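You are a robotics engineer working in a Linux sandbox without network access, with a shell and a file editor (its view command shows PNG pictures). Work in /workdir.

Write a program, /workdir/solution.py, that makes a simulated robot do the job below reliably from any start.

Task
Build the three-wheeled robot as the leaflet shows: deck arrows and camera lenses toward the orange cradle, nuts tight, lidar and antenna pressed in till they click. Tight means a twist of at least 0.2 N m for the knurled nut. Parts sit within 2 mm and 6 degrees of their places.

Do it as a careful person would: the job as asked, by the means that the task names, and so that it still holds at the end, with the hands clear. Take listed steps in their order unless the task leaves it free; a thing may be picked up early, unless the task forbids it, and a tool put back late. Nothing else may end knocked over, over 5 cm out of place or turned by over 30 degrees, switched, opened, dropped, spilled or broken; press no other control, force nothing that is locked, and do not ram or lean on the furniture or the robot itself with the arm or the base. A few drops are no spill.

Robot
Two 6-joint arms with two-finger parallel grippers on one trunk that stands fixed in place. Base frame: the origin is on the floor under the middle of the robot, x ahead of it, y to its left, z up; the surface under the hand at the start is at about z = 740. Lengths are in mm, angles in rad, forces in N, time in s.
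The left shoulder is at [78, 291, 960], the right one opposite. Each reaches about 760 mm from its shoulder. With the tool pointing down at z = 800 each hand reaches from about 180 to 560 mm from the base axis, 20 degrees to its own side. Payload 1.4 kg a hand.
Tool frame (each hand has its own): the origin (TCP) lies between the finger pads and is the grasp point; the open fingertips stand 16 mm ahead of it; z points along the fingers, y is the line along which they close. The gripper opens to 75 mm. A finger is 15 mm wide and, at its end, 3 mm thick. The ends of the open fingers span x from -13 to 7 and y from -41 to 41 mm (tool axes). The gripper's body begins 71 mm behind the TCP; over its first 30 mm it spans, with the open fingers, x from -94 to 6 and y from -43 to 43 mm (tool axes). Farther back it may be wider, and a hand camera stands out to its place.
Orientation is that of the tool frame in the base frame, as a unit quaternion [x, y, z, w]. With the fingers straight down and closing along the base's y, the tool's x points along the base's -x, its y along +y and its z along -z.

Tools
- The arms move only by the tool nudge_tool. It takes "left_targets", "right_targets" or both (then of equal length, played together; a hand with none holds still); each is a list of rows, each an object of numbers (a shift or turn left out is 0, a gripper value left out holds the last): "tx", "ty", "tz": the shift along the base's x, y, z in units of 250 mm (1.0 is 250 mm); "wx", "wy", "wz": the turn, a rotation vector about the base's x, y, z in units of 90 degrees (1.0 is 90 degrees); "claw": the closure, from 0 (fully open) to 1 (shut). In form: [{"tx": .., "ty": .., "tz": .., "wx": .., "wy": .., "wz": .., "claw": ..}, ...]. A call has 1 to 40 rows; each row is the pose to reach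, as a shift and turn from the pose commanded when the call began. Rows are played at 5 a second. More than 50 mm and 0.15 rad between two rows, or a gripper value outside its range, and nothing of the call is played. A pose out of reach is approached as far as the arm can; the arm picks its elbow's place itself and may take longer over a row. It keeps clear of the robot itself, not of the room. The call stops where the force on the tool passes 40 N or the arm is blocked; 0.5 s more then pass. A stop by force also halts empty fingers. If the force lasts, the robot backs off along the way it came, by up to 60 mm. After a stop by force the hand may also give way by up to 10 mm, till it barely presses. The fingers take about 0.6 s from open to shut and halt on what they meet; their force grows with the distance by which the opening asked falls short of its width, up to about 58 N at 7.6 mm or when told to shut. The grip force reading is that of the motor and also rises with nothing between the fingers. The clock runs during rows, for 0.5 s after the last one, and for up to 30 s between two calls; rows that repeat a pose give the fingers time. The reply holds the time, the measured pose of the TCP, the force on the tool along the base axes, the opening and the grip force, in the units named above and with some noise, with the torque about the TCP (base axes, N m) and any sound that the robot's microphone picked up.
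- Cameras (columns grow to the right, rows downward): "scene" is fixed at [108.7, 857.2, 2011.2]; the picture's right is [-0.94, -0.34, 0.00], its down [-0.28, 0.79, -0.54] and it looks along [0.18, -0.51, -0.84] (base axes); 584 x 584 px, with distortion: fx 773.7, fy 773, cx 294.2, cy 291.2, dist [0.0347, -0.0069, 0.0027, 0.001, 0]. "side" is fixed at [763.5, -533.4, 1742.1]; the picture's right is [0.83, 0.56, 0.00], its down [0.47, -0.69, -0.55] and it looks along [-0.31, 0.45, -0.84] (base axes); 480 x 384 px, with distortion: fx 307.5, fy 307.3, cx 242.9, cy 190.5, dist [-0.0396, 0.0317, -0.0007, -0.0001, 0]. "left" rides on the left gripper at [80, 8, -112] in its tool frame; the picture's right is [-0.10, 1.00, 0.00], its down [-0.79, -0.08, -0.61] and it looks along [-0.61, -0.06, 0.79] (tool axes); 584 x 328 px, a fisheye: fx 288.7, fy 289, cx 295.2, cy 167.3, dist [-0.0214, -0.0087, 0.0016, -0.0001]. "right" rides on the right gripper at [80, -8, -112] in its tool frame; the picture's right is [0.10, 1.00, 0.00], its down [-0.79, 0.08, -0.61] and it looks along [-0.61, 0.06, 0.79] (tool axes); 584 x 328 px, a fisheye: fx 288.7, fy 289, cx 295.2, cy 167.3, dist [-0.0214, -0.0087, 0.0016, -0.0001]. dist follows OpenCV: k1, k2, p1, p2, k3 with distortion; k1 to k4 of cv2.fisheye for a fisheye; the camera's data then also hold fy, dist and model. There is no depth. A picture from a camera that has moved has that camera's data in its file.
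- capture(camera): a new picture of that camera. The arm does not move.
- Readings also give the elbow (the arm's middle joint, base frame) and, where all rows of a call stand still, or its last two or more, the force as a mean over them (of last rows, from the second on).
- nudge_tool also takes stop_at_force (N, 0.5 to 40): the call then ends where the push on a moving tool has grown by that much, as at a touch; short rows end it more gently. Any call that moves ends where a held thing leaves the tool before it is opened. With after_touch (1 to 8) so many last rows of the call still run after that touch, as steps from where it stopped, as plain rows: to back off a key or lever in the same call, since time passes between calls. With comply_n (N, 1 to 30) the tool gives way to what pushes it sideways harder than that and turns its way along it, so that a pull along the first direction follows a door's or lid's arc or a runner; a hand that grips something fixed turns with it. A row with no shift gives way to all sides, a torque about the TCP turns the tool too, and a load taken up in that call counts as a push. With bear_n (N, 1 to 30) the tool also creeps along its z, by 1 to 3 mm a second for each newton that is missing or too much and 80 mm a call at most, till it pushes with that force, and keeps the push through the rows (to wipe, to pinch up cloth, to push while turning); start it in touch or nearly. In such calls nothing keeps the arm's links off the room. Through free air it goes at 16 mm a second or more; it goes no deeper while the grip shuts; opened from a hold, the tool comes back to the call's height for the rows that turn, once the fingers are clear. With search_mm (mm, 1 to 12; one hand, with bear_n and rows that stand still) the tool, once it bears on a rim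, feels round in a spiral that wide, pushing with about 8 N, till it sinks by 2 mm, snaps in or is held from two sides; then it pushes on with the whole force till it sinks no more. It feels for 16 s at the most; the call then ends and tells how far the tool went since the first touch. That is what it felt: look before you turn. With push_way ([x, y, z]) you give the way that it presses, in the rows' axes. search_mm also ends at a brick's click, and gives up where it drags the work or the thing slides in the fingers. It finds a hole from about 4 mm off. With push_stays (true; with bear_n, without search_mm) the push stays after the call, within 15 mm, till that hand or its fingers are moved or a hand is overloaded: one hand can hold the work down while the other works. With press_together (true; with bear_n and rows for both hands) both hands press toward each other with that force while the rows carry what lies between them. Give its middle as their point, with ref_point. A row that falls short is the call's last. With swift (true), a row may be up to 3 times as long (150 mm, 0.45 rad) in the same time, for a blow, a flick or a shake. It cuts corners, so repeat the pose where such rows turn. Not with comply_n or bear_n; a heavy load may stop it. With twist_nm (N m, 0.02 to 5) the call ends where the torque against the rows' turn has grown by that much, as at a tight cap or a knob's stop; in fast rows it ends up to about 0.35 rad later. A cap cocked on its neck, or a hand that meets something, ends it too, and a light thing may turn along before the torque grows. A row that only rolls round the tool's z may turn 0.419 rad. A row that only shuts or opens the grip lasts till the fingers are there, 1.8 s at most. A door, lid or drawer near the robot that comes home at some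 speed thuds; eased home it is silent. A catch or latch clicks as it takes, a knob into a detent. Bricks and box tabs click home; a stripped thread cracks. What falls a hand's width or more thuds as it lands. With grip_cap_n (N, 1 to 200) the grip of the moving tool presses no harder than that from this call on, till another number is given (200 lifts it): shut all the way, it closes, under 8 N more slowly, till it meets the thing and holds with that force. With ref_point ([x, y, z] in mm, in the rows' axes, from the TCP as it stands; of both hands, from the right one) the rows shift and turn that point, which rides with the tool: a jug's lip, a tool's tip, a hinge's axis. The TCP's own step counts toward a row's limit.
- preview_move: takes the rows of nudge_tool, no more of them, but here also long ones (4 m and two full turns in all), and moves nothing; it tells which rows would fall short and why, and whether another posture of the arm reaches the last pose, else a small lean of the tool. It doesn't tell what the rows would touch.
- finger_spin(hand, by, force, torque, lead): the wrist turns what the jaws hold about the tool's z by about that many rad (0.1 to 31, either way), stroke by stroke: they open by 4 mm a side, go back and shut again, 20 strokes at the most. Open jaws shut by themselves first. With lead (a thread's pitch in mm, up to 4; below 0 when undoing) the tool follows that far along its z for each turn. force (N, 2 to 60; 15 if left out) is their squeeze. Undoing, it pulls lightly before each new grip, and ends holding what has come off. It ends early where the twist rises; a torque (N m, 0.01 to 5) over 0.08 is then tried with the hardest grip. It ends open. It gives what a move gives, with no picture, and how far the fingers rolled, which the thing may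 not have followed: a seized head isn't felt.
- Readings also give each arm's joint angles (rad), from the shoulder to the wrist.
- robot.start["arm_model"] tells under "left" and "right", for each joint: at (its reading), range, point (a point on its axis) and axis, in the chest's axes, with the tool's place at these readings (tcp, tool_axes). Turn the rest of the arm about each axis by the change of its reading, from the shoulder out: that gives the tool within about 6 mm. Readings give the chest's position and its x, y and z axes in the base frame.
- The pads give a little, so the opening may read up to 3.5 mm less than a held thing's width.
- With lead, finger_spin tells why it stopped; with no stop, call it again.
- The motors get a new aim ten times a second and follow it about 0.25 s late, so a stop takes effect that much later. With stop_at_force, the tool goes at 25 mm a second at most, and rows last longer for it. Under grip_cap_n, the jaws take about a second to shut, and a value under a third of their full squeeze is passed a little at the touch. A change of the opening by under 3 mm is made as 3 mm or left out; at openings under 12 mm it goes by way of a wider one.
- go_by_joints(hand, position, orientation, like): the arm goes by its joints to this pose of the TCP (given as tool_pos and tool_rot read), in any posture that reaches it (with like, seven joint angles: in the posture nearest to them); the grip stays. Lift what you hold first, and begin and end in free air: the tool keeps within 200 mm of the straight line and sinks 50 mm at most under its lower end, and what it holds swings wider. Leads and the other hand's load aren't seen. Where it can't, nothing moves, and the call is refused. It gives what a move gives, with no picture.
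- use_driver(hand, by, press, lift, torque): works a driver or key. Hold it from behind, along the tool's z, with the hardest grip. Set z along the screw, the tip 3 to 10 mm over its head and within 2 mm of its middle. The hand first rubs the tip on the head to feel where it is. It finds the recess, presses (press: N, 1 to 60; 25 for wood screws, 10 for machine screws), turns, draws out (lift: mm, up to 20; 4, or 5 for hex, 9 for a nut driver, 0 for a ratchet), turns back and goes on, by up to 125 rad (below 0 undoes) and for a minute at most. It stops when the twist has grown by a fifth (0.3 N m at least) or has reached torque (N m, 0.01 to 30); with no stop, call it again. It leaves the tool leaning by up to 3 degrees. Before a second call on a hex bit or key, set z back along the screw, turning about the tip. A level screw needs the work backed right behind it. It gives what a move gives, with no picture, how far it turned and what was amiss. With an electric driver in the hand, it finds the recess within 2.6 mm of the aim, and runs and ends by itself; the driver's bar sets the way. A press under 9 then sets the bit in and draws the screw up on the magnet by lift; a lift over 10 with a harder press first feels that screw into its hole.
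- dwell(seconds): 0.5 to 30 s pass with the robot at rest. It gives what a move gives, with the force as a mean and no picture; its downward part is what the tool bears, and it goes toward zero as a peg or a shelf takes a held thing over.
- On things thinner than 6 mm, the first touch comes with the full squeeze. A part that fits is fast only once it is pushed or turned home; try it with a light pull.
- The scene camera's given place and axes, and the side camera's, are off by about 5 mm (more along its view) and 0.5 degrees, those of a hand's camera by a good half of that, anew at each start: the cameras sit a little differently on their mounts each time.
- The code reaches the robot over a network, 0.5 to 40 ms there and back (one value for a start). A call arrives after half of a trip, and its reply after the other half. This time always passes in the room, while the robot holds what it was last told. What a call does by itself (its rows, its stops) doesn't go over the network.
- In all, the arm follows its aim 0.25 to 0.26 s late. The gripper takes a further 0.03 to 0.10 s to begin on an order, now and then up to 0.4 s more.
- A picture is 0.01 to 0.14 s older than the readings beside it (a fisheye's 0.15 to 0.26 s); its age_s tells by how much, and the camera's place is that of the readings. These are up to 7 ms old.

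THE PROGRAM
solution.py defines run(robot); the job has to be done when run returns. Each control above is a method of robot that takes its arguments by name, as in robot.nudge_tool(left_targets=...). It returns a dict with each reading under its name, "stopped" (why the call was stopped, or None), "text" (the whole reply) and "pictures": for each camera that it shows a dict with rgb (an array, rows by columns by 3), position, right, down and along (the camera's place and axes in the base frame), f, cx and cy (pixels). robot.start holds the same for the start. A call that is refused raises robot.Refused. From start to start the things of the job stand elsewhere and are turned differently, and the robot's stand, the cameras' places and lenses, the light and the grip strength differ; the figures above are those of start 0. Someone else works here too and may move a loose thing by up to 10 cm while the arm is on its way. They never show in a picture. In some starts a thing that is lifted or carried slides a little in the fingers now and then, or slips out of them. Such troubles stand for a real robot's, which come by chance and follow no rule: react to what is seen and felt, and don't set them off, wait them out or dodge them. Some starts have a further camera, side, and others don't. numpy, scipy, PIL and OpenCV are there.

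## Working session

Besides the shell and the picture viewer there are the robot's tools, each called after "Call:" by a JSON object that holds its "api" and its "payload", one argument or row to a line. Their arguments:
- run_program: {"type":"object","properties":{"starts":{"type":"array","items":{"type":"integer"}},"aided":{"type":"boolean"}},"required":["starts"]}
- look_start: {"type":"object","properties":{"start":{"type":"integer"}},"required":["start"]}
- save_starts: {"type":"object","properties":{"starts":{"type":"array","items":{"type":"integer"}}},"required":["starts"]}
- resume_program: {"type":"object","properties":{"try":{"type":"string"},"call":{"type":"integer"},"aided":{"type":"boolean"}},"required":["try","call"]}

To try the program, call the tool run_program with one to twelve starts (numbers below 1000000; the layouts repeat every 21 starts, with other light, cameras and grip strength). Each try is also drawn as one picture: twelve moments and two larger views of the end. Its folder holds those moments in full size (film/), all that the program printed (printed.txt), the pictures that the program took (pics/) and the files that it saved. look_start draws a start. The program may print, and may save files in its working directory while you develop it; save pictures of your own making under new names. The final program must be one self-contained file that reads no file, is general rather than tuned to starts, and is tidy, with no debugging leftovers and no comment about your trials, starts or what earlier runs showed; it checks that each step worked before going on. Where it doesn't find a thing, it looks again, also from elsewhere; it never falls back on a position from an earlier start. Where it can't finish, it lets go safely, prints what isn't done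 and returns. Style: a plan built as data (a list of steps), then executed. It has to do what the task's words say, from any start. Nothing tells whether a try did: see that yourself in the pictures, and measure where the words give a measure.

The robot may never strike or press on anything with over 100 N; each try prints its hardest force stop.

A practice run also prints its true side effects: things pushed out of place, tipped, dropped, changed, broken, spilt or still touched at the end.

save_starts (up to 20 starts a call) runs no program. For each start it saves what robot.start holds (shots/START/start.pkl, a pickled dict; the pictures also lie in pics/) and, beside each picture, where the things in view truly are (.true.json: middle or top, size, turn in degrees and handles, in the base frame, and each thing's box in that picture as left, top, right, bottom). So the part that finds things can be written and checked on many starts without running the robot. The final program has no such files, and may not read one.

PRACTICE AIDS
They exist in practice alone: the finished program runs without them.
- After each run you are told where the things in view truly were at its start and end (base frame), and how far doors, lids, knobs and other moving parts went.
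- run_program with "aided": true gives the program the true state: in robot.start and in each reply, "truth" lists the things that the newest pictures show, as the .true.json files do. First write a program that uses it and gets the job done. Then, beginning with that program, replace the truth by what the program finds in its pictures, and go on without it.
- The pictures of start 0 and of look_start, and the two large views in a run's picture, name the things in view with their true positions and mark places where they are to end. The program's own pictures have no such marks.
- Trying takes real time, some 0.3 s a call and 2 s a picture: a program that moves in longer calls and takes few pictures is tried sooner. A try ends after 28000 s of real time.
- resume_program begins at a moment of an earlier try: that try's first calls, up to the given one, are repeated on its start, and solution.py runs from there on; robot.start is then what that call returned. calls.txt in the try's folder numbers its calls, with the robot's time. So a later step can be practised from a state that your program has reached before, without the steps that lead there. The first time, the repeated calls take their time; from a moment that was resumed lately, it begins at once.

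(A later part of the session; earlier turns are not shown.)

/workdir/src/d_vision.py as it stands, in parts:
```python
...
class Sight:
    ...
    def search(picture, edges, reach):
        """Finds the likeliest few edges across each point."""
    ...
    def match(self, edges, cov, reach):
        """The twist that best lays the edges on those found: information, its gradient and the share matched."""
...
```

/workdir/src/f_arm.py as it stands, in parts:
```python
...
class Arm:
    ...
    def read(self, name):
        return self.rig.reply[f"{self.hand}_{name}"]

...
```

Call:
{"api": "run_program", "payload": {
  "starts": [0,2,3,6,9,11,16,18],
  "aided": true
}}

```text
start 0: the program ran to its end; ended at 1898 s after 1119 calls; force stops 0; side effects: none; picture: runs/053_start0/film.png
truly, at the start (base frame, mm): drive unit middle [276.0, 471.0, 761.0], turned 98.0 degrees; drive unit middle [357.0, 483.0, 761.0], turned 94.0 degrees; drive unit middle [256.0, 295.0, 770.0], turned 160.0 degrees; short spacer middle [378.0, -236.0, 755.0], turned -61.0 degrees; short spacer middle [302.0, -84.0, 755.0], turned 15.0 degrees; short spacer middle [389.0, -491.0, 755.0], turned 90.0 degrees; long spacer middle [346.0, -333.0, 765.0], turned -145.0 degrees; long spacer middle [238.0, -258.0, 771.0], turned 46.0 degrees; long spacer middle [293.0, -42.0, 765.0], turned 30.0 degrees; lower deck middle [481.0, 221.0, 760.0], turned -170.0 degrees; upper deck middle [524.0, -273.0, 761.0], turned 4.0 degrees; robot battery middle [495.0, 382.0, 755.0], turned 178.0 degrees; robot computer middle [642.0, 330.0, 751.0], turned -171.0 degrees; stereo camera middle [333.0, -400.0, 754.0], turned 155.0 degrees; knurled nut middle [495.0, -504.0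, 748.0], turned 130.0 degrees; knurled nut middle [331.0, -527.0, 748.0], turned -50.0 degrees
truly, at the end (base frame, mm): drive unit middle [276.0, 471.0, 761.0], turned 98.0 degrees; drive unit middle [357.0, 483.0, 761.0], turned 94.0 degrees; drive unit middle [256.0, 295.0, 770.0], turned 160.0 degrees; short spacer middle [378.0, -236.0, 755.0], turned -61.0 degrees; short spacer middle [302.0, -84.0, 755.0], turned 15.0 degrees; short spacer middle [397.0, -495.0, 755.0], turned 77.0 degrees; long spacer middle [346.0, -333.0, 765.0], turned -145.0 degrees; long spacer middle [238.0, -258.0, 771.0], turned 46.0 degrees; long spacer middle [317.0, -73.0, 747.0], turned 39.0 degrees; lower deck middle [482.0, 222.0, 760.0], turned -169.0 degrees; upper deck middle [524.0, -273.0, 761.0], turned 4.0 degrees; robot battery middle [441.0, 428.0, 758.0], turned 180.0 degrees; robot computer middle [288.0, 77.0, 757.0], turned -45.0 degrees; stereo camera middle [379.0, 344.0, 752.0], turned 180.0 degrees; knurled nut middle [495.0, -504.0, 748.0], turned 130.0 degrees; knurled nut middle [331.0, -527.0, 748.0], turned -50.0 degrees
Trying again: dropped computer.
DONE computer [0]
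Trying again: dropped nut.
DONE nut [0, 0]
Trying again: dropped battery.
Trying again: the right arm was stopped: stopped in row 10 (right hand): the held thing left the tool; the commanded pose is now the measured one.
DONE battery [0]
Trying again: dropped stereo.
Trying again: the right arm was stopped: stopped in row 9 (right hand): the held thing left the tool; the commanded pose is now the measured one.
DONE stereo [0]
Trying again: dropped battery.
DONE battery [0]
Trying again: there is no room for the right hand.
Trying again: there is no room for the right hand.
Trying again: dropped nut.
DONE nut [0, 0]
Trying again: dropped stereo.
DONE stereo [0]
Trying again: dropped computer.
DONE computer [90]
Trying again: dropped battery.
DONE battery [90]
Trying again: dropped nut.
DONE nut [0, 0]
Trying again: dropped computer.
DONE computer [90]
Trying again: dropped stereo.
DONE stereo [90]
calls 1119 pics 268 real 1620s in calls 1256s

start 2: the program ran to its end; ended at 2611 s after 1661 calls; force stops 0; side effects: ov nut1 on the floor; ov nut2 on the floor; picture: runs/053_start2/film.png
truly, at the start (base frame, mm): drive unit middle [418.0, 382.0, 761.0], turned 97.0 degrees; drive unit middle [391.0, 255.0, 771.0], turned 180.0 degrees; drive unit middle [391.0, 170.0, 771.0], turned 180.0 degrees; short spacer middle [387.0, 83.0, 755.0], turned -48.0 degrees; short spacer middle [341.0, -39.0, 755.0], turned -141.0 degrees; short spacer middle [708.0, -329.0, 755.0], turned -174.0 degrees; long spacer middle [335.0, -496.0, 765.0], turned 86.0 degrees; long spacer middle [762.0, -375.0, 765.0], turned 68.0 degrees; long spacer middle [341.0, -166.0, 771.0], turned -147.0 degrees; lower deck middle [555.0, 227.0, 760.0], turned -9.0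 degrees; upper deck middle [570.0, -255.0, 761.0], turned -90.0 degrees; robot battery middle [530.0, 408.0, 755.0], turned -180.0 degrees; robot computer middle [727.0, 384.0, 751.0], turned -175.0 degrees; stereo camera middle [428.0, -419.0, 754.0], turned 138.0 degrees; knurled nut middle [411.0, -214.0, 748.0], turned -76.0 degrees; knurled nut middle [692.0, -116.0, 748.0], turned -118.0 degrees
truly, at the end (base frame, mm): 
Trying again: dropped computer.
DONE computer [0]
Trying again: dropped stereo.
DONE stereo [90]
Trying again: dropped nut.
Trying again: no hand gets hold of the nut.
Trying again: no hand gets hold of the nut.
Trying again: no hand gets hold of the nut.
Trying again: no hand gets hold of the nut.
DONE nut [0, 0]
Trying again: dropped battery.
DONE battery [0]
Trying again: dropped stereo.
DONE stereo [90]
Trying again: dropped battery.
DONE battery [0]
Trying again: dropped nut.
Trying again: no hand gets hold of the nut.
Trying again: no hand gets hold of the nut.
Trying again: no hand gets hold of the nut.
DONE nut [0]
Trying again: dropped computer.
Trying again: the right arm was stopped: stopped in row 24 (right hand): the held thing left the tool; the commanded pose is now the measured one.
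DONE computer [90]
Trying again: dropped battery.
SystemExit: time cap
calls 1661 pics 492 real 2104s in calls 1642s

start 3: the program ran to its end; ended at 1800 s after 1061 calls; force stops 0; side effects: none; picture: runs/053_start3/film.png
truly, at the start (base frame, mm): drive unit middle [463.0, 478.0, 761.0], turned 163.0 degrees; drive unit middle [341.0, 305.0, 771.0], turned 180.0 degrees; drive unit middle [277.0, 153.0, 761.0], turned -53.0 degrees; short spacer middle [378.0, -232.0, 755.0], turned 71.0 degrees; short spacer middle [350.0, -159.0, 755.0], turned 37.0 degrees; short spacer middle [339.0, -102.0, 755.0], turned -124.0 degrees; long spacer middle [565.0, -441.0, 765.0], turned -34.0 degrees; long spacer middle [499.0, -463.0, 765.0], turned -135.0 degrees; long spacer middle [418.0, -504.0, 765.0], turned -131.0 degrees; lower deck middle [511.0, 281.0, 760.0], turned -2.0 degrees; upper deck middle [520.0, -205.0, 761.0], turned -90.0 degrees; robot battery middle [688.0, 510.0, 755.0], turned 146.0 degrees; robot computer middle [706.0, 245.0, 751.0], turned 48.0 degrees; stereo camera middle [313.0, -468.0, 754.0], turned 141.0 degrees; knurled nut middle [400.0, -125.0, 748.0], turned -81.0 degrees; knurled nut middle [620.0, -329.0, 748.0], turned 67.0 degrees
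truly, at the end (base frame, mm): drive unit middle [463.0, 478.0, 761.0], turned 163.0 degrees; drive unit middle [341.0, 304.0, 771.0], turned 177.0 degrees; drive unit middle [277.0, 153.0, 761.0], turned -53.0 degrees; short spacer middle [378.0, -232.0, 755.0], turned 71.0 degrees; short spacer middle [350.0, -159.0, 755.0], turned 37.0 degrees; short spacer middle [339.0, -102.0, 755.0], turned -124.0 degrees; long spacer middle [565.0, -441.0, 765.0], turned -34.0 degrees; long spacer middle [499.0, -463.0, 765.0], turned -135.0 degrees; long spacer middle [392.0, -533.0, 765.0], turned -130.0 degrees; lower deck middle [512.0, 280.0, 760.0], turned -2.0 degrees; upper deck middle [520.0, -205.0, 761.0], turned -90.0 degrees; robot battery middle [421.0, -467.0, 755.0], turned 90.0 degrees; robot computer middle [314.0, 12.0, 751.0], turned 135.0 degrees; stereo camera middle [341.0, 487.0, 754.0], turned -150.0 degrees; knurled nut middle [378.0, 550.0, 748.0], turned -175.0 degrees; knurled nut middle [620.0, -329.0, 748.0], turned 67.0 degrees
Trying again: the fingers do not get down beside the battery.
Trying again: dropped battery.
DONE battery [90]
Trying again: dropped computer.
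DONE computer [0]
Trying again: dropped stereo.
DONE stereo [90]
Trying again: dropped nut.
DONE nut [0, 0]
Trying again: dropped stereo.
DONE stereo [90]
Trying again: dropped nut.
DONE nut [0, 0]
Trying again: dropped battery.
Trying again: the fingers do not get down beside the battery.
DONE battery [0]
Trying again: dropped computer.
DONE computer [0]
Trying again: dropped battery.
DONE battery [0]
Trying again: dropped computer.
DONE computer [0]
Trying again: dropped nut.
DONE nut [0, 0]
Trying again: dropped stereo.
DONE stereo [0]
calls 1061 pics 245 real 1537s in calls 1218s

start 6: the program ran to its end; ended at 1961 s after 1148 calls; force stops 0; side effects: none; picture: runs/053_start6/film.png
truly, at the start (base frame, mm): drive unit middle [426.0, 464.0, 761.0], turned 174.0 degrees; drive unit middle [341.0, 305.0, 771.0], turned 180.0 degrees; drive unit middle [341.0, 220.0, 771.0], turned 180.0 degrees; short spacer middle [310.0, 5.0, 755.0], turned 74.0 degrees; short spacer middle [313.0, 99.0, 755.0], turned 173.0 degrees; short spacer middle [305.0, -72.0, 755.0], turned -61.0 degrees; long spacer middle [517.0, -331.0, 769.0], turned 81.0 degrees; long spacer middle [381.0, -503.0, 765.0], turned -12.0 degrees; long spacer middle [259.0, -360.0, 765.0], turned 159.0 degrees; lower deck middle [560.0, 250.0, 760.0], turned -166.0 degrees; upper deck middle [553.0, -219.0, 761.0], turned 179.0 degrees; robot battery middle [656.0, 427.0, 755.0], turned -175.0 degrees; robot computer middle [607.0, 512.0, 751.0], turned 109.0 degrees; stereo camera middle [405.0, -319.0, 754.0], turned 1.0 degrees; knurled nut middle [387.0, -146.0, 748.0], turned -110.0 degrees; knurled nut middle [420.0, -265.0, 748.0], turned 159.0 degrees
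truly, at the end (base frame, mm): drive unit middle [426.0, 464.0, 761.0], turned 174.0 degrees; drive unit middle [341.0, 305.0, 771.0], turned 180.0 degrees; drive unit middle [341.0, 220.0, 771.0], turned 180.0 degrees; short spacer middle [331.0, 7.0, 747.0], turned 97.0 degrees; short spacer middle [307.0, 79.0, 755.0], turned -167.0 degrees; short spacer middle [305.0, -72.0, 755.0], turned -61.0 degrees; long spacer middle [517.0, -331.0, 769.0], turned 81.0 degrees; long spacer middle [381.0, -503.0, 765.0], turned -12.0 degrees; long spacer middle [259.0, -360.0, 765.0], turned 159.0 degrees; lower deck middle [560.0, 250.0, 760.0], turned -166.0 degrees; upper deck middle [554.0, -221.0, 761.0], turned 178.0 degrees; robot battery middle [456.0, 551.0, 758.0], turned -135.0 degrees; robot computer middle [405.0, -442.0, 757.0], turned 136.0 degrees; stereo camera middle [376.0, -87.0, 754.0], turned 164.0 degrees; knurled nut middle [435.0, 397.0, 754.0], turned -179.0 degrees; knurled nut middle [422.0, -158.0, 754.0], turned -135.0 degrees
Trying again: the left arm was stopped: left hand out of reach, approached as far as the arm can.
DONE computer [90]
Trying again: dropped nut.
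DONE nut [90, 0]
Trying again: dropped battery.
DONE battery [0]
Trying again: dropped stereo.
DONE stereo [90]
Trying again: dropped stereo.
DONE stereo [0]
Trying again: dropped battery.
Trying again: the fingers do not get down beside the battery.
Trying again: the fingers do not get down beside the battery.
DONE battery [90]
Trying again: dropped computer.
DONE computer [0]
Trying again: dropped nut.
DONE nut [90, 0]
Trying again: dropped battery.
DONE battery [90]
Trying again: dropped stereo.
DONE stereo [0]
Trying again: dropped computer.
DONE computer [90]
Trying again: dropped nut.
DONE nut [90, 90]
calls 1148 pics 269 real 1710s in calls 1326s

start 9: the program ran to its end; ended at 2634 s after 1664 calls; force stops 0; side effects: ov nut2 on the floor; ov camera is still touched; picture: runs/053_start9/film.png
truly, at the start (base frame, mm): drive unit middle [376.0, 290.0, 761.0], turned 81.0 degrees; drive unit middle [423.0, 463.0, 761.0], turned -3.0 degrees; drive unit middle [400.0, 82.0, 761.0], turned 175.0 degrees; short spacer middle [420.0, -66.0, 755.0], turned 163.0 degrees; short spacer middle [438.0, -337.0, 755.0], turned 173.0 degrees; short spacer middle [523.0, -336.0, 755.0], turned -42.0 degrees; long spacer middle [420.0, 16.0, 765.0], turned -125.0 degrees; long spacer middle [363.0, -14.0, 765.0], turned 17.0 degrees; long spacer middle [482.0, -362.0, 765.0], turned 52.0 degrees; lower deck middle [586.0, 269.0, 760.0], turned -163.0 degrees; upper deck middle [620.0, -205.0, 761.0], turned -90.0 degrees; robot battery middle [564.0, 457.0, 755.0], turned 82.0 degrees; robot computer middle [757.0, 462.0, 751.0], turned -168.0 degrees; stereo camera middle [478.0, -259.0, 754.0], turned -87.0 degrees; knurled nut middle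 [736.0, 122.0, 748.0], turned 138.0 degrees; knurled nut middle [496.0, -126.0, 748.0], turned 166.0 degrees
truly, at the end (base frame, mm): drive unit middle [376.0, 290.0, 761.0], turned 81.0 degrees; drive unit middle [423.0, 463.0, 761.0], turned -3.0 degrees; drive unit middle [400.0, 76.0, 761.0], turned 178.0 degrees; short spacer middle [420.0, -66.0, 755.0], turned 163.0 degrees; short spacer middle [438.0, -337.0, 755.0], turned 173.0 degrees; short spacer middle [523.0, -336.0, 755.0], turned -42.0 degrees; long spacer middle [420.0, 16.0, 765.0], turned -125.0 degrees; long spacer middle [363.0, -14.0, 765.0], turned 17.0 degrees; long spacer middle [482.0, -362.0, 765.0], turned 52.0 degrees; lower deck middle [586.0, 269.0, 760.0], turned -163.0 degrees; upper deck middle [621.0, -205.0, 761.0], turned -90.0 degrees; robot battery middle [543.0, 416.0, 755.0], turned 91.0 degrees; robot computer middle [408.0, 549.0, 751.0], turned 90.0 degrees; stereo camera middle [457.0, -181.0, 802.0], turned 178.0 degrees; knurled nut middle [736.0, 122.0, 748.0], turned 138.0 degrees; knurled nut middle [449.0, -241.0, 748.0], turned -15.0 degrees
Trying again: dropped nut.
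Trying again: no hand gets hold of the nut.
Trying again: no hand gets hold of the nut.
Trying again: no hand gets hold of the nut.
Trying again: no hand gets hold of the nut.
Trying again: no hand gets hold of the nut.
FAILED nut [0, 0]
Trying again: the fingers do not get down beside the battery.
Trying again: the fingers do not get down beside the battery.
Trying again: dropped battery.
DONE battery [0]
Trying again: dropped computer.
Trying again: the left arm was stopped: stopped in row 13 (left hand): the held thing left the tool; the commanded pose is now the measured one.
DONE computer [0]
Trying again: dropped stereo.
DONE stereo [90]
Trying again: dropped stereo.
Trying again: the right arm was stopped: stopped in row 10 (right hand): the held thing left the tool; the commanded pose is now the measured one.
DONE stereo [90]
Trying again: dropped battery.
DONE battery [0]
Trying again: dropped computer.
DONE computer [0]
Trying again: dropped nut.
DONE nut [0, 90]
Trying again: dropped computer.
DONE computer [0]
Trying again: dropped battery.
DONE battery [0]
Trying again: dropped stereo.
SystemExit: time cap
calls 1664 pics 464 real 2101s in calls 1658s

start 11: the program ran to its end; ended at 1908 s after 1122 calls; force stops 0; side effects: none; picture: runs/053_start11/film.png
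truly, at the start (base frame, mm): drive unit middle [291.0, 340.0, 771.0], turned 180.0 degrees; drive unit middle [266.0, 450.0, 761.0], turned -122.0 degrees; drive unit middle [238.0, -81.0, 761.0], turned 91.0 degrees; short spacer middle [276.0, -499.0, 755.0], turned -147.0 degrees; short spacer middle [219.0, 136.0, 755.0], turned -60.0 degrees; short spacer middle [272.0, -258.0, 755.0], turned 172.0 degrees; long spacer middle [349.0, -390.0, 765.0], turned -138.0 degrees; long spacer middle [238.0, -505.0, 765.0], turned 133.0 degrees; long spacer middle [314.0, -393.0, 765.0], turned -81.0 degrees; lower deck middle [470.0, 215.0, 760.0], turned -90.0 degrees; upper deck middle [470.0, -255.0, 761.0], turned -90.0 degrees; robot battery middle [430.0, 417.0, 755.0], turned -75.0 degrees; robot computer middle [611.0, 296.0, 751.0], turned 11.0 degrees; stereo camera middle [313.0, -193.0, 754.0], turned -166.0 degrees; knurled nut middle [336.0, -263.0, 748.0], turned 121.0 degrees; knurled nut middle [319.0, -344.0, 748.0], turned 90.0 degrees
truly, at the end (base frame, mm): 
Trying again: dropped computer.
DONE computer [0]
Trying again: dropped nut.
DONE nut [0, 0]
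Trying again: dropped battery.
DONE battery [0]
Trying again: dropped stereo.
DONE stereo [90]
Trying again: dropped stereo.
DONE stereo [90]
Trying again: dropped computer.
DONE computer [0]
Trying again: dropped nut.
DONE nut [0, 0]
Trying again: dropped battery.
DONE battery [0]
Trying again: dropped nut.
DONE nut [0, 0]
Trying again: dropped battery.
DONE battery [0]
Trying again: dropped stereo.
DONE stereo [178]
Trying again: dropped computer.
DONE computer []
calls 1122 pics 265 real 1628s in calls 1259s

start 16: the program ran to its end; ended at 1705 s after 1001 calls; force stops 0; side effects: none; picture: runs/053_start16/film.png
truly, at the start (base frame, mm): drive unit middle [510.0, 486.0, 761.0], turned 10.0 degrees; drive unit middle [241.0, 285.0, 761.0], turned -106.0 degrees; drive unit middle [317.0, 480.0, 761.0], turned 38.0 degrees; short spacer middle [233.0, 98.0, 755.0], turned 124.0 degrees; short spacer middle [547.0, -105.0, 755.0], turned 46.0 degrees; short spacer middle [613.0, -149.0, 755.0], turned 171.0 degrees; long spacer middle [249.0, -36.0, 765.0], turned 161.0 degrees; long spacer middle [593.0, -352.0, 765.0], turned -41.0 degrees; long spacer middle [383.0, -482.0, 765.0], turned 106.0 degrees; lower deck middle [470.0, 215.0, 760.0], turned -90.0 degrees; upper deck middle [470.0, -255.0, 761.0], turned -90.0 degrees; robot battery middle [468.0, 404.0, 755.0], turned 163.0 degrees; robot computer middle [645.0, 280.0, 751.0], turned -142.0 degrees; stereo camera middle [318.0, -355.0, 754.0], turned 26.0 degrees; knurled nut middle [348.0, -424.0, 748.0], turned 157.0 degrees; knurled nut middle [257.0, -498.0, 748.0], turned -169.0 degrees
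truly, at the end (base frame, mm): drive unit middle [510.0, 486.0, 761.0], turned 10.0 degrees; drive unit middle [241.0, 285.0, 761.0], turned -106.0 degrees; drive unit middle [317.0, 480.0, 761.0], turned 38.0 degrees; short spacer middle [233.0, 98.0, 755.0], turned 124.0 degrees; short spacer middle [547.0, -105.0, 755.0], turned 46.0 degrees; short spacer middle [613.0, -149.0, 755.0], turned 171.0 degrees; long spacer middle [249.0, -36.0, 765.0], turned 161.0 degrees; long spacer middle [593.0, -352.0, 765.0], turned -41.0 degrees; long spacer middle [383.0, -482.0, 765.0], turned 106.0 degrees; lower deck middle [470.0, 215.0, 760.0], turned -90.0 degrees; upper deck middle [470.0, -255.0, 761.0], turned -90.0 degrees; robot battery middle [457.0, 377.0, 758.0], turned 0.0 degrees; robot computer middle [366.0, 322.0, 757.0], turned 0.0 degrees; stereo camera middle [357.0, -578.0, 754.0], turned 89.0 degrees; knurled nut middle [348.0, -424.0, 748.0], turned 157.0 degrees; knurled nut middle [257.0, -498.0, 748.0], turned -169.0 degrees
Trying again: dropped battery.
DONE battery [90]
Trying again: dropped stereo.
DONE stereo [0]
Trying again: dropped computer.
DONE computer [90]
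Trying again: dropped nut.
DONE nut [0, 0]
Trying again: dropped computer.
DONE computer [0]
Trying again: dropped stereo.
DONE stereo [90]
Trying again: dropped battery.
DONE battery [90]
Trying again: there is no room for the left hand.
Trying again: there is no room for the left hand.
Trying again: there is no room for the right hand.
Trying again: there is no room for the left hand.
Trying again: dropped nut.
DONE nut [0, 0]
Trying again: dropped computer.
DONE computer [90]
Trying again: dropped stereo.
DONE stereo [0]
Trying again: dropped battery.
DONE battery [90]
Trying again: dropped nut.
DONE nut [0, 0]
calls 1001 pics 229 real 1475s in calls 1161s

start 18: the program ran to its end; ended at 1975 s after 1193 calls; force stops 0; side effects: none; picture: runs/053_start18/film.png
truly, at the start (base frame, mm): drive unit middle [322.0, 367.0, 761.0], turned -174.0 degrees; drive unit middle [341.0, 205.0, 771.0], turned 180.0 degrees; drive unit middle [341.0, 120.0, 771.0], turned 180.0 degrees; short spacer middle [349.0, -386.0, 755.0], turned -167.0 degrees; short spacer middle [294.0, -372.0, 761.0], turned 171.0 degrees; short spacer middle [667.0, -293.0, 755.0], turned -10.0 degrees; long spacer middle [626.0, -445.0, 765.0], turned 91.0 degrees; long spacer middle [392.0, -430.0, 765.0], turned -174.0 degrees; long spacer middle [275.0, -281.0, 765.0], turned -59.0 degrees; lower deck middle [512.0, 232.0, 759.0], turned 169.0 degrees; upper deck middle [520.0, -305.0, 761.0], turned -90.0 degrees; robot battery middle [670.0, 218.0, 755.0], turned 1.0 degrees; robot computer middle [786.0, 257.0, 751.0], turned 149.0 degrees; stereo camera middle [385.0, -285.0, 754.0], turned 110.0 degrees; knurled nut middle [353.0, -523.0, 748.0],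 turned -143.0 degrees; knurled nut middle [695.0, -334.0, 748.0], turned 7.0 degrees
truly, at the end (base frame, mm): drive unit middle [322.0, 367.0, 761.0], turned -174.0 degrees; drive unit middle [341.0, 205.0, 771.0], turned 180.0 degrees; drive unit middle [341.0, 120.0, 771.0], turned 180.0 degrees; short spacer middle [349.0, -386.0, 755.0], turned -167.0 degrees; short spacer middle [294.0, -372.0, 761.0], turned 171.0 degrees; short spacer middle [667.0, -293.0, 755.0], turned -10.0 degrees; long spacer middle [626.0, -445.0, 765.0], turned 91.0 degrees; long spacer middle [392.0, -430.0, 765.0], turned -174.0 degrees; long spacer middle [275.0, -281.0, 765.0], turned -59.0 degrees; lower deck middle [512.0, 232.0, 759.0], turned 169.0 degrees; upper deck middle [521.0, -306.0, 761.0], turned -90.0 degrees; robot battery middle [317.0, -595.0, 755.0], turned -90.0 degrees; robot computer middle [453.0, 407.0, 757.0], turned -179.0 degrees; stereo camera middle [430.0, 79.0, 754.0], turned 154.0 degrees; knurled nut middle [353.0, -523.0, 748.0], turned -143.0 degrees; knurled nut middle [306.0, 14.0, 748.0], turned 53.0 degrees
Trying again: dropped nut.
DONE nut [0, 0]
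Trying again: dropped stereo.
DONE stereo [90]
Trying again: dropped computer.
DONE computer [90]
Trying again: dropped battery.
Trying again: the fingers do not hold the battery as meant.
DONE battery [0]
Trying again: dropped battery.
DONE battery [0]
Trying again: dropped stereo.
SystemExit: time cap
calls 1193 pics 342 real 2101s in calls 1745s
```

```bash
cd /workdir && for s in 0 16; do grep -av "   fit\|TEXT\|candidate\|  rub\|  inspect\|hover\|approach\|  doubt\|  see" runs/053_start$s/notes.txt | cut -c1-200 | sed 's/  */ /g' | grep -a -B5 "no room" | head -26; done; cat > tmp/c1.py <<'EOF'
import re,glob,numpy as np,collections
C=collections.Counter()
for d in sorted(glob.glob('/workdir/runs/053_*')):
    ls=open(d+'/notes.txt').read().split('\n')
    for l,l2 in zip(ls,ls[1:]):
        m=re.match(r'\[(\d+) .*inspected (\w+) \[.*\] \[(.*)\]',l)
        if m:
            p=np.array(re.search(r'TRUTH \[(.*?)\]',l2)[1].split(),float); ts=[np.array(t.replace('(','').replace(')','').split(),float) for t in re.findall(r'\(\([^()]*\)[^()]*\)',l2)]
            ts=[t[4] for t in ts if np.linalg.norm(t[:2]-p[:2])<30]; a=np.degrees(np.arccos(float(m[3].split()[2])))
            if not ts: C[m[2],'?']+=1; continue
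            ok=abs(a-ts[0])<15 or m[2]=='stereo' and abs(a+ts[0]-180)<15; C[m[2],bool(ok)]+=1
            if not ok: print(d[-8:],m[1],m[2],round(a),ts[0])
print(C)
EOF
python tmp/c1.py; grep -a "face\|TRUTH\|DONE\|move\|DROP" runs/053_start11/notes.txt | cut -c1-150 | sed 's/  */ /g' | grep -a -B12 "DONE stereo.*178"; echo; grep -a "face\|TRUTH\|DONE\|move\|DROP" runs/053_start18/notes.txt | cut -c1-110 | sed 's/  */ /g' | tail -24
```

```text
[543 855s] DONE battery (((452.00 389.00 755.00) -90.00 0))
[543 855s] checkpoint 
[543 855s] === STEP 0 nut
[543 856s] plan nut direct 2.25 best 2.25 pick 1.36 seat 1.61
[543 856s] move right 26.20 True [489.9 -23.78 864.7 ] [ 62. 43.92 99.42 49.23 4.8 -27.42] [ 15.53 39.29 100.47 -3.37 -69.07 -43.74]
[543 856s] TROUBLE there is no room for the right hand 
[550 865s] inspected nut [ 1. -0.02 0.03] [ 1. -0.02 0.03]
[550 865s] TRUTH [241.71 -59.77 752.66] (((495.00 -504.00 748.00) 130.00 0) ((331.00 -527.00 748.00) -50.00 0))
[550 866s] checkpoint inspected
[550 866s] plan nut direct 3.05 best 3.05 pick 1.96 seat 1.61
[550 866s] move right 26.20 True [490.01 -21.97 864.71] [ 63.13 51.16 90.41 57.84 7.23 -24.6 ] [ 17.81 38.34 95.39 10.1 -61.71 -49.58]
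[550 866s] TROUBLE there is no room for the right hand 
[667 1019s] DONE battery (((452.00 380.00 758.00) 0.00 90))
[667 1019s] checkpoint 
[667 1019s] === STEP 0 nut
[667 1020s] plan nut direct 2.54 best 2.54 pick 1.46 seat 1.62
[667 1020s] move left 26.20 True [488.85 -18.67 864.67] [-68.8 58.51 67.5 54.53 -0.17 21.4 ] [-19.29 52.42 105.16 -68.14 71.05 -1.14]
[667 1020s] TROUBLE there is no room for the left hand 
[674 1030s] inspected nut [ 0.96 -0.27 -0.01] [ 1. 0.02 -0.01]
[674 1030s] TRUTH [237.09 -83.47 753.27] (((348.00 -424.00 748.00) 157.00 0) ((257.00 -498.00 748.00) -169.00 0))
[674 1030s] checkpoint inspected
[674 1030s] plan nut direct 3.00 best 3.00 pick 1.92 seat 1.62
[674 1030s] move left 26.20 True [488.82 -18.81 864.67] [-68.23 58.47 66.67 55.63 1.54 21.95] [-18.92 52.19 105.7 -68.41 71.2 -1.11]
[674 1030s] TROUBLE there is no room for the left hand 
[681 1044s] inspected nut [ 1. 0.02 -0.01] [ 1. -0.03 -0.01]
[681 1044s] TRUTH [237.41 -82.87 752.87] (((348.00 -424.00 748.00) 157.00 0) ((257.00 -498.00 748.00) -169.00 0))
[681 1045s] checkpoint inspected
[681 1045s] plan nut direct 4.23 best 4.23 pick 3.03 seat 1.62
[681 1045s] move right 26.20 True [488.92 -19.07 864.67] [ 45.67 15.86 146.09 1.11 -15.55 -41.6 ] [ 12.55 67.21 59.28 60.88 -67.61 83.61]
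[681 1045s] TROUBLE there is no room for the right hand 
[688 1058s] inspected nut [ 1. -0.03 -0.01] [ 1. 0.01 -0.02]
[688 1058s] TRUTH [237.31 -83.45 753.32] (((348.00 -424.00 748.00) 157.00 0) ((257.00 -498.00 748.00) -169.00 0))
[688 1058s] checkpoint inspected
[688 1058s] plan nut direct 5.28 best 5.28 pick 3.78 seat 1.62
[688 1058s] move left 26.20 True [489.29 -19.36 864.67] [-68.15 58.11 68.34 54.72 0.97 21.67] [-19.38 53.33 104.95 -68.75 70.76 -1.06]
[688 1058s] TROUBLE there is no room for the left hand 
Counter({('stereo', True): 41, ('battery', True): 40, ('nut', '?'): 38, ('computer', True): 24, ('nut', True): 8, ('stereo', '?'): 5, ('battery', '?'): 3, ('computer', '?'): 2})
[1056 1545s] fit left stereo 0.71 179 (-0.35 7899.94) moved [-4.25 -1.18 -1.38 -1. 2.29 0.59] sd [3.79 1.46 2.79 2.4 5.27 2.12]
[1056 1545s] fit left stereo 0.50 187 (0.88 6456.73) moved [ 10.65 2.82 -11.53 10.81 -43.11 0.07] sd [11.25 3.29 7.14 5.27 17.65 3.36]
[1059 1548s] fit left chassis 0.91 293 (4.31 14560.76) moved [-0.02 0.08 0.17 0.02 0.02 -0.02] sd [0.36 0.39 0.48 0.09 0.1 0.09]
[1059 1548s] fit left stereo 0.68 181 (-0.32 8212.81) moved [-0.02 0.03 0.18 -0.04 0.05 0.04] sd [0.87 0.4 0.81 0.86 1.25 0.73]
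[1059 1548s] fit left stereo 0.71 181 (-0.29 7909.53) moved [-1.57 -1.35 -2.27 -1.21 -0.78 1.09] sd [3.42 1.15 2.61 2.01 4.9 1.64]
[1059 1549s] fit left stereo 0.51 186 (0.89 6452.22) moved [ 13.21 2.74 -12.54 10.42 -46.2 -0.34] sd [10.88 3.1 7.18 5.11 17.54 3.07]
[1062 1556s] fit left stereo 0.68 180 (1.00 8217.13) moved [-0.03 1.03 -0.19 1.4 0.26 0.16] sd [0.54 0.76 0.75 1.16 0.94 0.63]
[1062 1556s] fit left stereo 0.69 180 (0.97 8335.92) moved [ 0.09 1.84 0.82 1.63 -0.55 0.71] sd [1.92 3.05 2.57 4.41 2.92 1.6 ]
[1062 1557s] fit left stereo 0.48 187 (1.65 6872.81) moved [-8.3 15.88 -7.38 41.4 22.86 0.6 ] sd [ 5.86 9.69 7.08 15.61 9.49 3.05]
[1069 1563s] fit left drive 0.69 136 (2.15 1508.32) moved [-0.71 0.05 -0.2 -0. 0.1 -0.05] sd [1.39 1.03 0.89 0.24 0.27 0.19]
[1069 1563s] fit left drive 0.67 282 (2.51 4653.10) moved [ 0.08 0.16 0.11 0. -0.01 0.01] sd [0.37 0.56 0.43 0.15 0.16 0.17]
[1069 1563s] fit left stereo 0.70 197 (0.75 5046.51) moved [ 0.44 0.97 -0.59 -1.33 -0.28 -0.16] sd [2.3 2.17 2.15 3.04 3.08 3.05]
[1069 1563s] DONE stereo (((386.00 526.00 755.00) 31.00 178))

[1169 2065s] fit left upper 0.77 155 (1.02 1674.50) moved [ 0.1 -0.06 0.22 -0.05 -0.01 0.01] sd [0.45 0.
[1169 2065s] fit left stereo 0.67 135 (3.57 7413.79) moved [-0.05 -0.05 0.14 -0.16 -0.21 -0. ] sd [0.3 0
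[1169 2065s] fit left long 0.88 37 (3.89 506.53) moved [-0.2 0.1 -0.02 0.02 -0.01 -0.6 ] sd [0.28 0.26 
[1169 2065s] fit left nut 0.61 41 (-0.45 2904.27) moved [-0.09 0.08 0.1 -0.11 -0.2 0.19] sd [0.24 0.2 
[1178 2075s] fit left chassis 0.85 320 (4.00 7180.79) moved [ 0.07 -0.09 0.01 -0.07 -0. 0.05] sd [1.09 
[1178 2075s] fit left stereo 0.93 96 (4.57 7484.70) moved [ 0.41 1.36 0.94 0.27 -0.76 1.39] sd [1.11 1.
[1181 2083s] fit left chassis 0.85 320 (5.13 16500.00) moved [-2.48 -2.63 0.98 -0.15 0.11 -0.27] sd [1.61
[1181 2083s] fit left stereo 0.80 106 (0.09 7285.27) moved [ 0.08 -0.77 -1.2 0.1 -0.83 -0.02] sd [0.58 0
[1181 2083s] fit left stereo 0.80 106 (0.10 7152.71) moved [ 0.52 -0.47 -2.63 -0.08 -1.51 -0.18] sd [1.75 2
[1181 2083s] fit left stereo 0.80 106 (0.19 7027.37) moved [ 1.15 -0.36 -3.87 0.48 -0.87 0.02] sd [ 5.16 
[1189 2092s] fit left chassis 0.86 320 (5.00 10965.85) moved [ 0.86 0.02 0.3 -0.03 -0.05 0.1 ] sd [2.06
[1192 2098s] fit left chassis 0.76 320 (4.40 6784.11) moved [ 1.71 0.45 -0.07 0.03 -0.15 0.11] sd [2.07 
[1192 2098s] fit left stereo 0.80 77 (1.54 1945.86) moved [ 0.91 -3.12 -0.73 -1.52 0.49 -7.39] sd [3.01 3.
[1192 2098s] fit left stereo 0.75 100 (1.19 1517.82) moved [-0.31 -0.8 -0.29 -0.65 0.57 -0.26] sd [0.62 1
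[1192 2098s] fit left stereo 0.63 124 (1.36 2120.79) moved [ 0.1 -1.82 0.29 -1.4 0.04 -4.77] sd [3.01 3
[1192 2099s] fit left stereo 0.75 105 (1.37 1497.10) moved [-0.59 -1.98 -1.15 -0.9 1.21 -0.86] sd [0.66 1
[1192 2099s] fit left stereo 0.24 196 (2.39 3374.14) moved [-1.39 1.8 0.16 -0.04 -0.41 1.62] sd [3.02 3
[1192 2099s] fit left stereo 0.23 122 (-0.17 3907.05) moved [-1.58 -1.13 -5.81 0.5 -0.43 0.34] sd [3.02 
[1192 2099s] fit left stereo 0.07 214 (2.41 5091.72) moved [ 0.4 -1.75 3.69 0.57 0.47 -0.31] sd [3.03 3
[1192 2099s] fit left stereo 0.17 13 (-0.46 186.02) moved [ 0.54 1.52 0.87 0.34 0.12 -1.01] sd [3.03 2.
[1192 2099s] fit left stereo 0.79 72 (1.47 1843.96) moved [ 0.21 -2.26 -1.57 -0.75 -0.84 1.35] sd [3.01 3.
[1192 2099s] fit left stereo 0.77 98 (1.19 1523.92) moved [-0.11 1.8 1.48 0.3 0.82 -1.12] sd [0.63 1.
 if self.advance(step, clicks, min(mishaps + moves // 7, 3)):
 inspect0(self, body); note("TRUTH", S.where(body)[:3, 3], truth(body.kind)); checkpoint(eyes, "inspected")
```

```bash
cd /workdir; wc -l src/*.py; cat src/g_space.py
```

```text
   159 src/a_math.py
   144 src/b_shapes.py
   190 src/c_parts.py
   520 src/d_vision.py
   238 src/e_search.py
   271 src/f_arm.py
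   155 src/g_space.py
   243 src/h_eyes.py
   307 src/i_grasps.py
   642 src/j_hands.py
    37 src/k_plan.py
  2906 total
# ---------------------------------------------------------------- room to move

FAR, GRAZE = 45.0, -2.0
PARKED = {hand: np.array([-0.45 * SIDE[hand], -0.15, 1.75, 1.2, 0, 0]) for hand in HANDS}


class Space:
    """What one arm must keep clear of: the bench, the bodies that it does not hold, and further balls."""

    def __init__(self, arm, skip=(), balls=np.zeros((0, 4))):
        self.arm, self.balls, self.things = arm, balls, []
        for body in arm.sight.bodies:
            if body.hand != arm.hand and body not in skip:
                frame = arm.sight.where(body)
                corners = carry(frame, body.shape.corners)
                self.things.append((body.shape, inverse(frame), corners.min(0) - FAR, corners.max(0) + FAR))

    @classmethod
    def beside(cls, arm, postures=None, skip=()):
        """The space that the other arm leaves, where it is and where it is going to be."""
        other = arm.rig.other(arm)
        balls = other.balls(np.array([other.joints, *([] if postures is None else postures)]), loaded=False)
        coarse = np.concatenate([balls[:, :-11:9], balls[:, -11:]], 1)
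        return cls(arm, skip, coarse.reshape(-1, 4) + (0, 0, 0, 14 if postures is None else 32))

    def gaps(self, balls, floor=None):
        """How far each ball is from everything, up to FAR."""
        flat = balls.reshape(-1, 4).astype(np.float32)
        middles, radii = flat[:, :3], flat[:, 3]
        gaps = np.minimum(middles[:, 2] - radii - (floor or self.arm.rig.floor), FAR)
        lows, highs = (middles - radii[:, None]).T.copy(), (middles + radii[:, None]).T.copy()
        lowest, highest = lows.min(1), highs.max(1)

        def within(low, high):
            if (lowest > high).any() or (highest < low).any():
                return []
            return np.flatnonzero(((highs > low[:, None]) & (lows < high[:, None])).all(0))

        for shape, back, low, high in self.things:
            near = within(low, high)
            if len(near):
                gaps[near] = np.minimum(gaps[near], shape.distance(carry(back, middles[near])) - radii[near])
        if len(self.balls):
            reach = self.balls[:, 3:] + FAR
            near = within((self.balls[:, :3] - reach).min(0), (self.balls[:, :3] + reach).max(0))
            if len(near):
                apart = (cdist(middles[near], self.balls[:, :3]) - self.balls[:, 3]).min(1)
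                gaps[near] = np.minimum(gaps[near], apart - radii[near])
        return gaps.reshape(balls.shape[:-1])

    def clearance(self, postures, opening=None, loaded=True):
        """The least gap at each posture. The robot guards its trunk by the aims, so these keep off it too."""
        arm = self.arm
        gaps = self.gaps(arm.balls(postures, opening, loaded)).min(-1)
        aimed = tool_at(arm.hand, postures + arm.reading - arm.joints)
        near = aimed[:, 0, 3] < 350
        if near.any():
            balls = placed(aimed[near], hand_balls(arm.hand, arm.opening if opening is None else opening)[::-3])
            trunk = SHAPES["trunk"].distance(balls[..., :3].reshape(-1, 3)).reshape(len(balls), -1) - balls[..., 3]
            gaps[near] = np.minimum(gaps[near], trunk.min(1) - 12)
        return gaps

    def route(self, goal, opening=None, wanted=22):
        """Joint angles from here to the goal, straight or by way of higher postures."""
        arm, random = self.arm, self.arm.sight.random
        start = arm.joints
        ends = self.clearance(np.array([start, goal]), opening)

        def raised(joints, height):
            higher = arm.joints_for(shift(z=height) @ arm.tool_at(joints))
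            return higher if np.isfinite(arm.strain(higher)) else joints - (0, height / 450, 0, 0, 0, 0)

        def drawn_in(joints, share):
            return joints + share * (np.r_[joints[0], PARKED[arm.hand][1:4], joints[4:]] - joints)

        ways = [[], *([raised(start, a), raised(goal, b)] for a, b in
                      ((50, 50), (100, 50), (50, 100), (100, 100), (160, 100), (100, 160), (160, 160), (220, 220)))]
        ways += [[raised(start, height), drawn_in(start, share), drawn_in(goal, share), raised(goal, height)]
                 for share in (0.6, 1) for height in (50, 120)]
        ways += [[start + (aside, -0.1, 0, 0, 0, 0), drawn_in(start, 0.7) + (aside, 0, 0, 0, 0, 0), raised(goal, 100)]
                 for aside in (-0.25, 0.25)]
        ways += [[raised(start, random.uniform(0, 120)),
                  drawn_in((start + goal) / 2, random.random()) + random.normal(0, 0.3, 6),
                  raised(goal, random.uniform(0, 120))] for _ in range(25)]
        best, best_lack = None, np.inf
        for way in ways:
            if way and not np.isfinite(arm.strain(np.array(way))[1:-1]).all():
                continue
            corners = np.array([start, *way, goal])
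            counts = (abs(np.diff(corners, axis=0)) @ (550, 550, 400, 250, 170, 110) / 25).astype(int) + 1
            path = np.vstack([np.linspace(a, b, n + 1)[1:] for a, b, n in zip(corners, corners[1:], counts)])
            places = arm.tool_at(np.vstack([start, path]))[:, :3, 3]
            run = np.cumsum(norm(np.diff(places, axis=0), axis=1))
            needed = np.minimum(wanted, np.minimum(ends[0] + 0.25 * run, ends[1] + 0.25 * (run[-1] - run)) - 2)
            lack = (needed - self.clearance(path, opening)).max()
            if lack < best_lack:
                best, best_lack = corners[1:], lack
            if lack <= 0:
                break
        if best_lack > 0.45 * wanted:
            raise Trouble(f"the {arm.hand} arm finds no way")
        return best

    def viewpoint(self, target, near, far, slope, unlike=(), roll=None, wanted=24):
        """A posture whose camera sees the target from about this slope, and from another side than these directions."""
        arm, count = self.arm, 4000
        low, high = np.array([(-25, -25, -45, -100, 19, -16), (25, 62, 45, 100, 29, 16)])
        heading, tilt, side, rolled, up, across = radians(arm.sight.random.uniform(low, high, (count, 6))).T
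        heading += np.arctan2(*(target - arm_base(arm.hand))[1::-1])
        tools = turn("z", heading) @ turn("y", np.pi - tilt) @ turn("x", side) @ turn("z", rolled)
        ways = (tools @ turn("y", -up) @ turn("x", across))[:, :3, 2]
        distance = arm.sight.random.uniform(near, far, count)
        tools[:, :3, 3] = target - ways * distance[:, None] - tools[:, :3, :3] @ (80, -8 * SIDE[arm.hand], -112)
        postures = arm.joints_for(tools)
        cost = (arm.strain(postures) + distance / 120 + 0.2 * norm(postures - arm.joints, axis=1)
                + ((np.arcsin(-ways[:, 2]) - radians(slope)) / 0.35) ** 2)
        cost += sum(3 * (ways @ other) ** 2 for other in unlike)
        cost += 0 if roll is None else 4 * (postures[:, 5] - roll) ** 2
        order, best, least = np.argsort(cost)[:np.isfinite(cost).sum()], None, np.inf
        for first in range(0, min(len(order), 1200), 60):
            chunk = order[first:first + 60]
            if cost[chunk[0]] > least:
                break
            lines = target - ways[chunk, None] * np.linspace(45, distance[chunk], 14).T[..., None]
            hidden = self.gaps(np.concatenate([lines, np.full(lines.shape[:2] + (1,), 6)], -1), BENCH).min(1) < 0
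            total = np.where(self.clearance(postures[chunk]) > wanted, cost[chunk] + 4 * hidden, np.inf)
            if total.min() < least:
                best, least = chunk[total.argmin()], total.min()
        if best is None:
            raise Trouble(f"the {arm.hand} hand finds no place to look from")
        return postures[best]


def park(arm):
    arm.reset()
    if abs(arm.joints - PARKED[arm.hand]).max() > 0.1:
        arm.follow(Space.beside(arm).route(PARKED[arm.hand]))


def travel(arm, goal, opening=None):
    """Takes the arm to this posture, more slowly if there is little room; the other one makes way if need be."""
    if not np.isfinite(goal).all():
        raise Trouble(f"the {arm.hand} arm does not reach that far")
    arm.reset()
    other, path, widest = arm.rig.other(arm), None, max(arm.opening, opening or 0)
    room = Space(arm).clearance(goal[None], widest, loaded=False)[0]
    if room < GRAZE:
        raise Trouble(f"there is no room for the {arm.hand} hand")
    if Space.beside(other, goal[None]).clearance(other.joints[None])[0] > 20:
        with suppress(Trouble):
            path = Space.beside(arm).route(goal, widest)
    if path is None:
        park(other)
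        path = Space.beside(arm).route(goal, widest)
    arm.follow(path, np.interp(room, (8, 20), (21, 47)), opening=opening)
```

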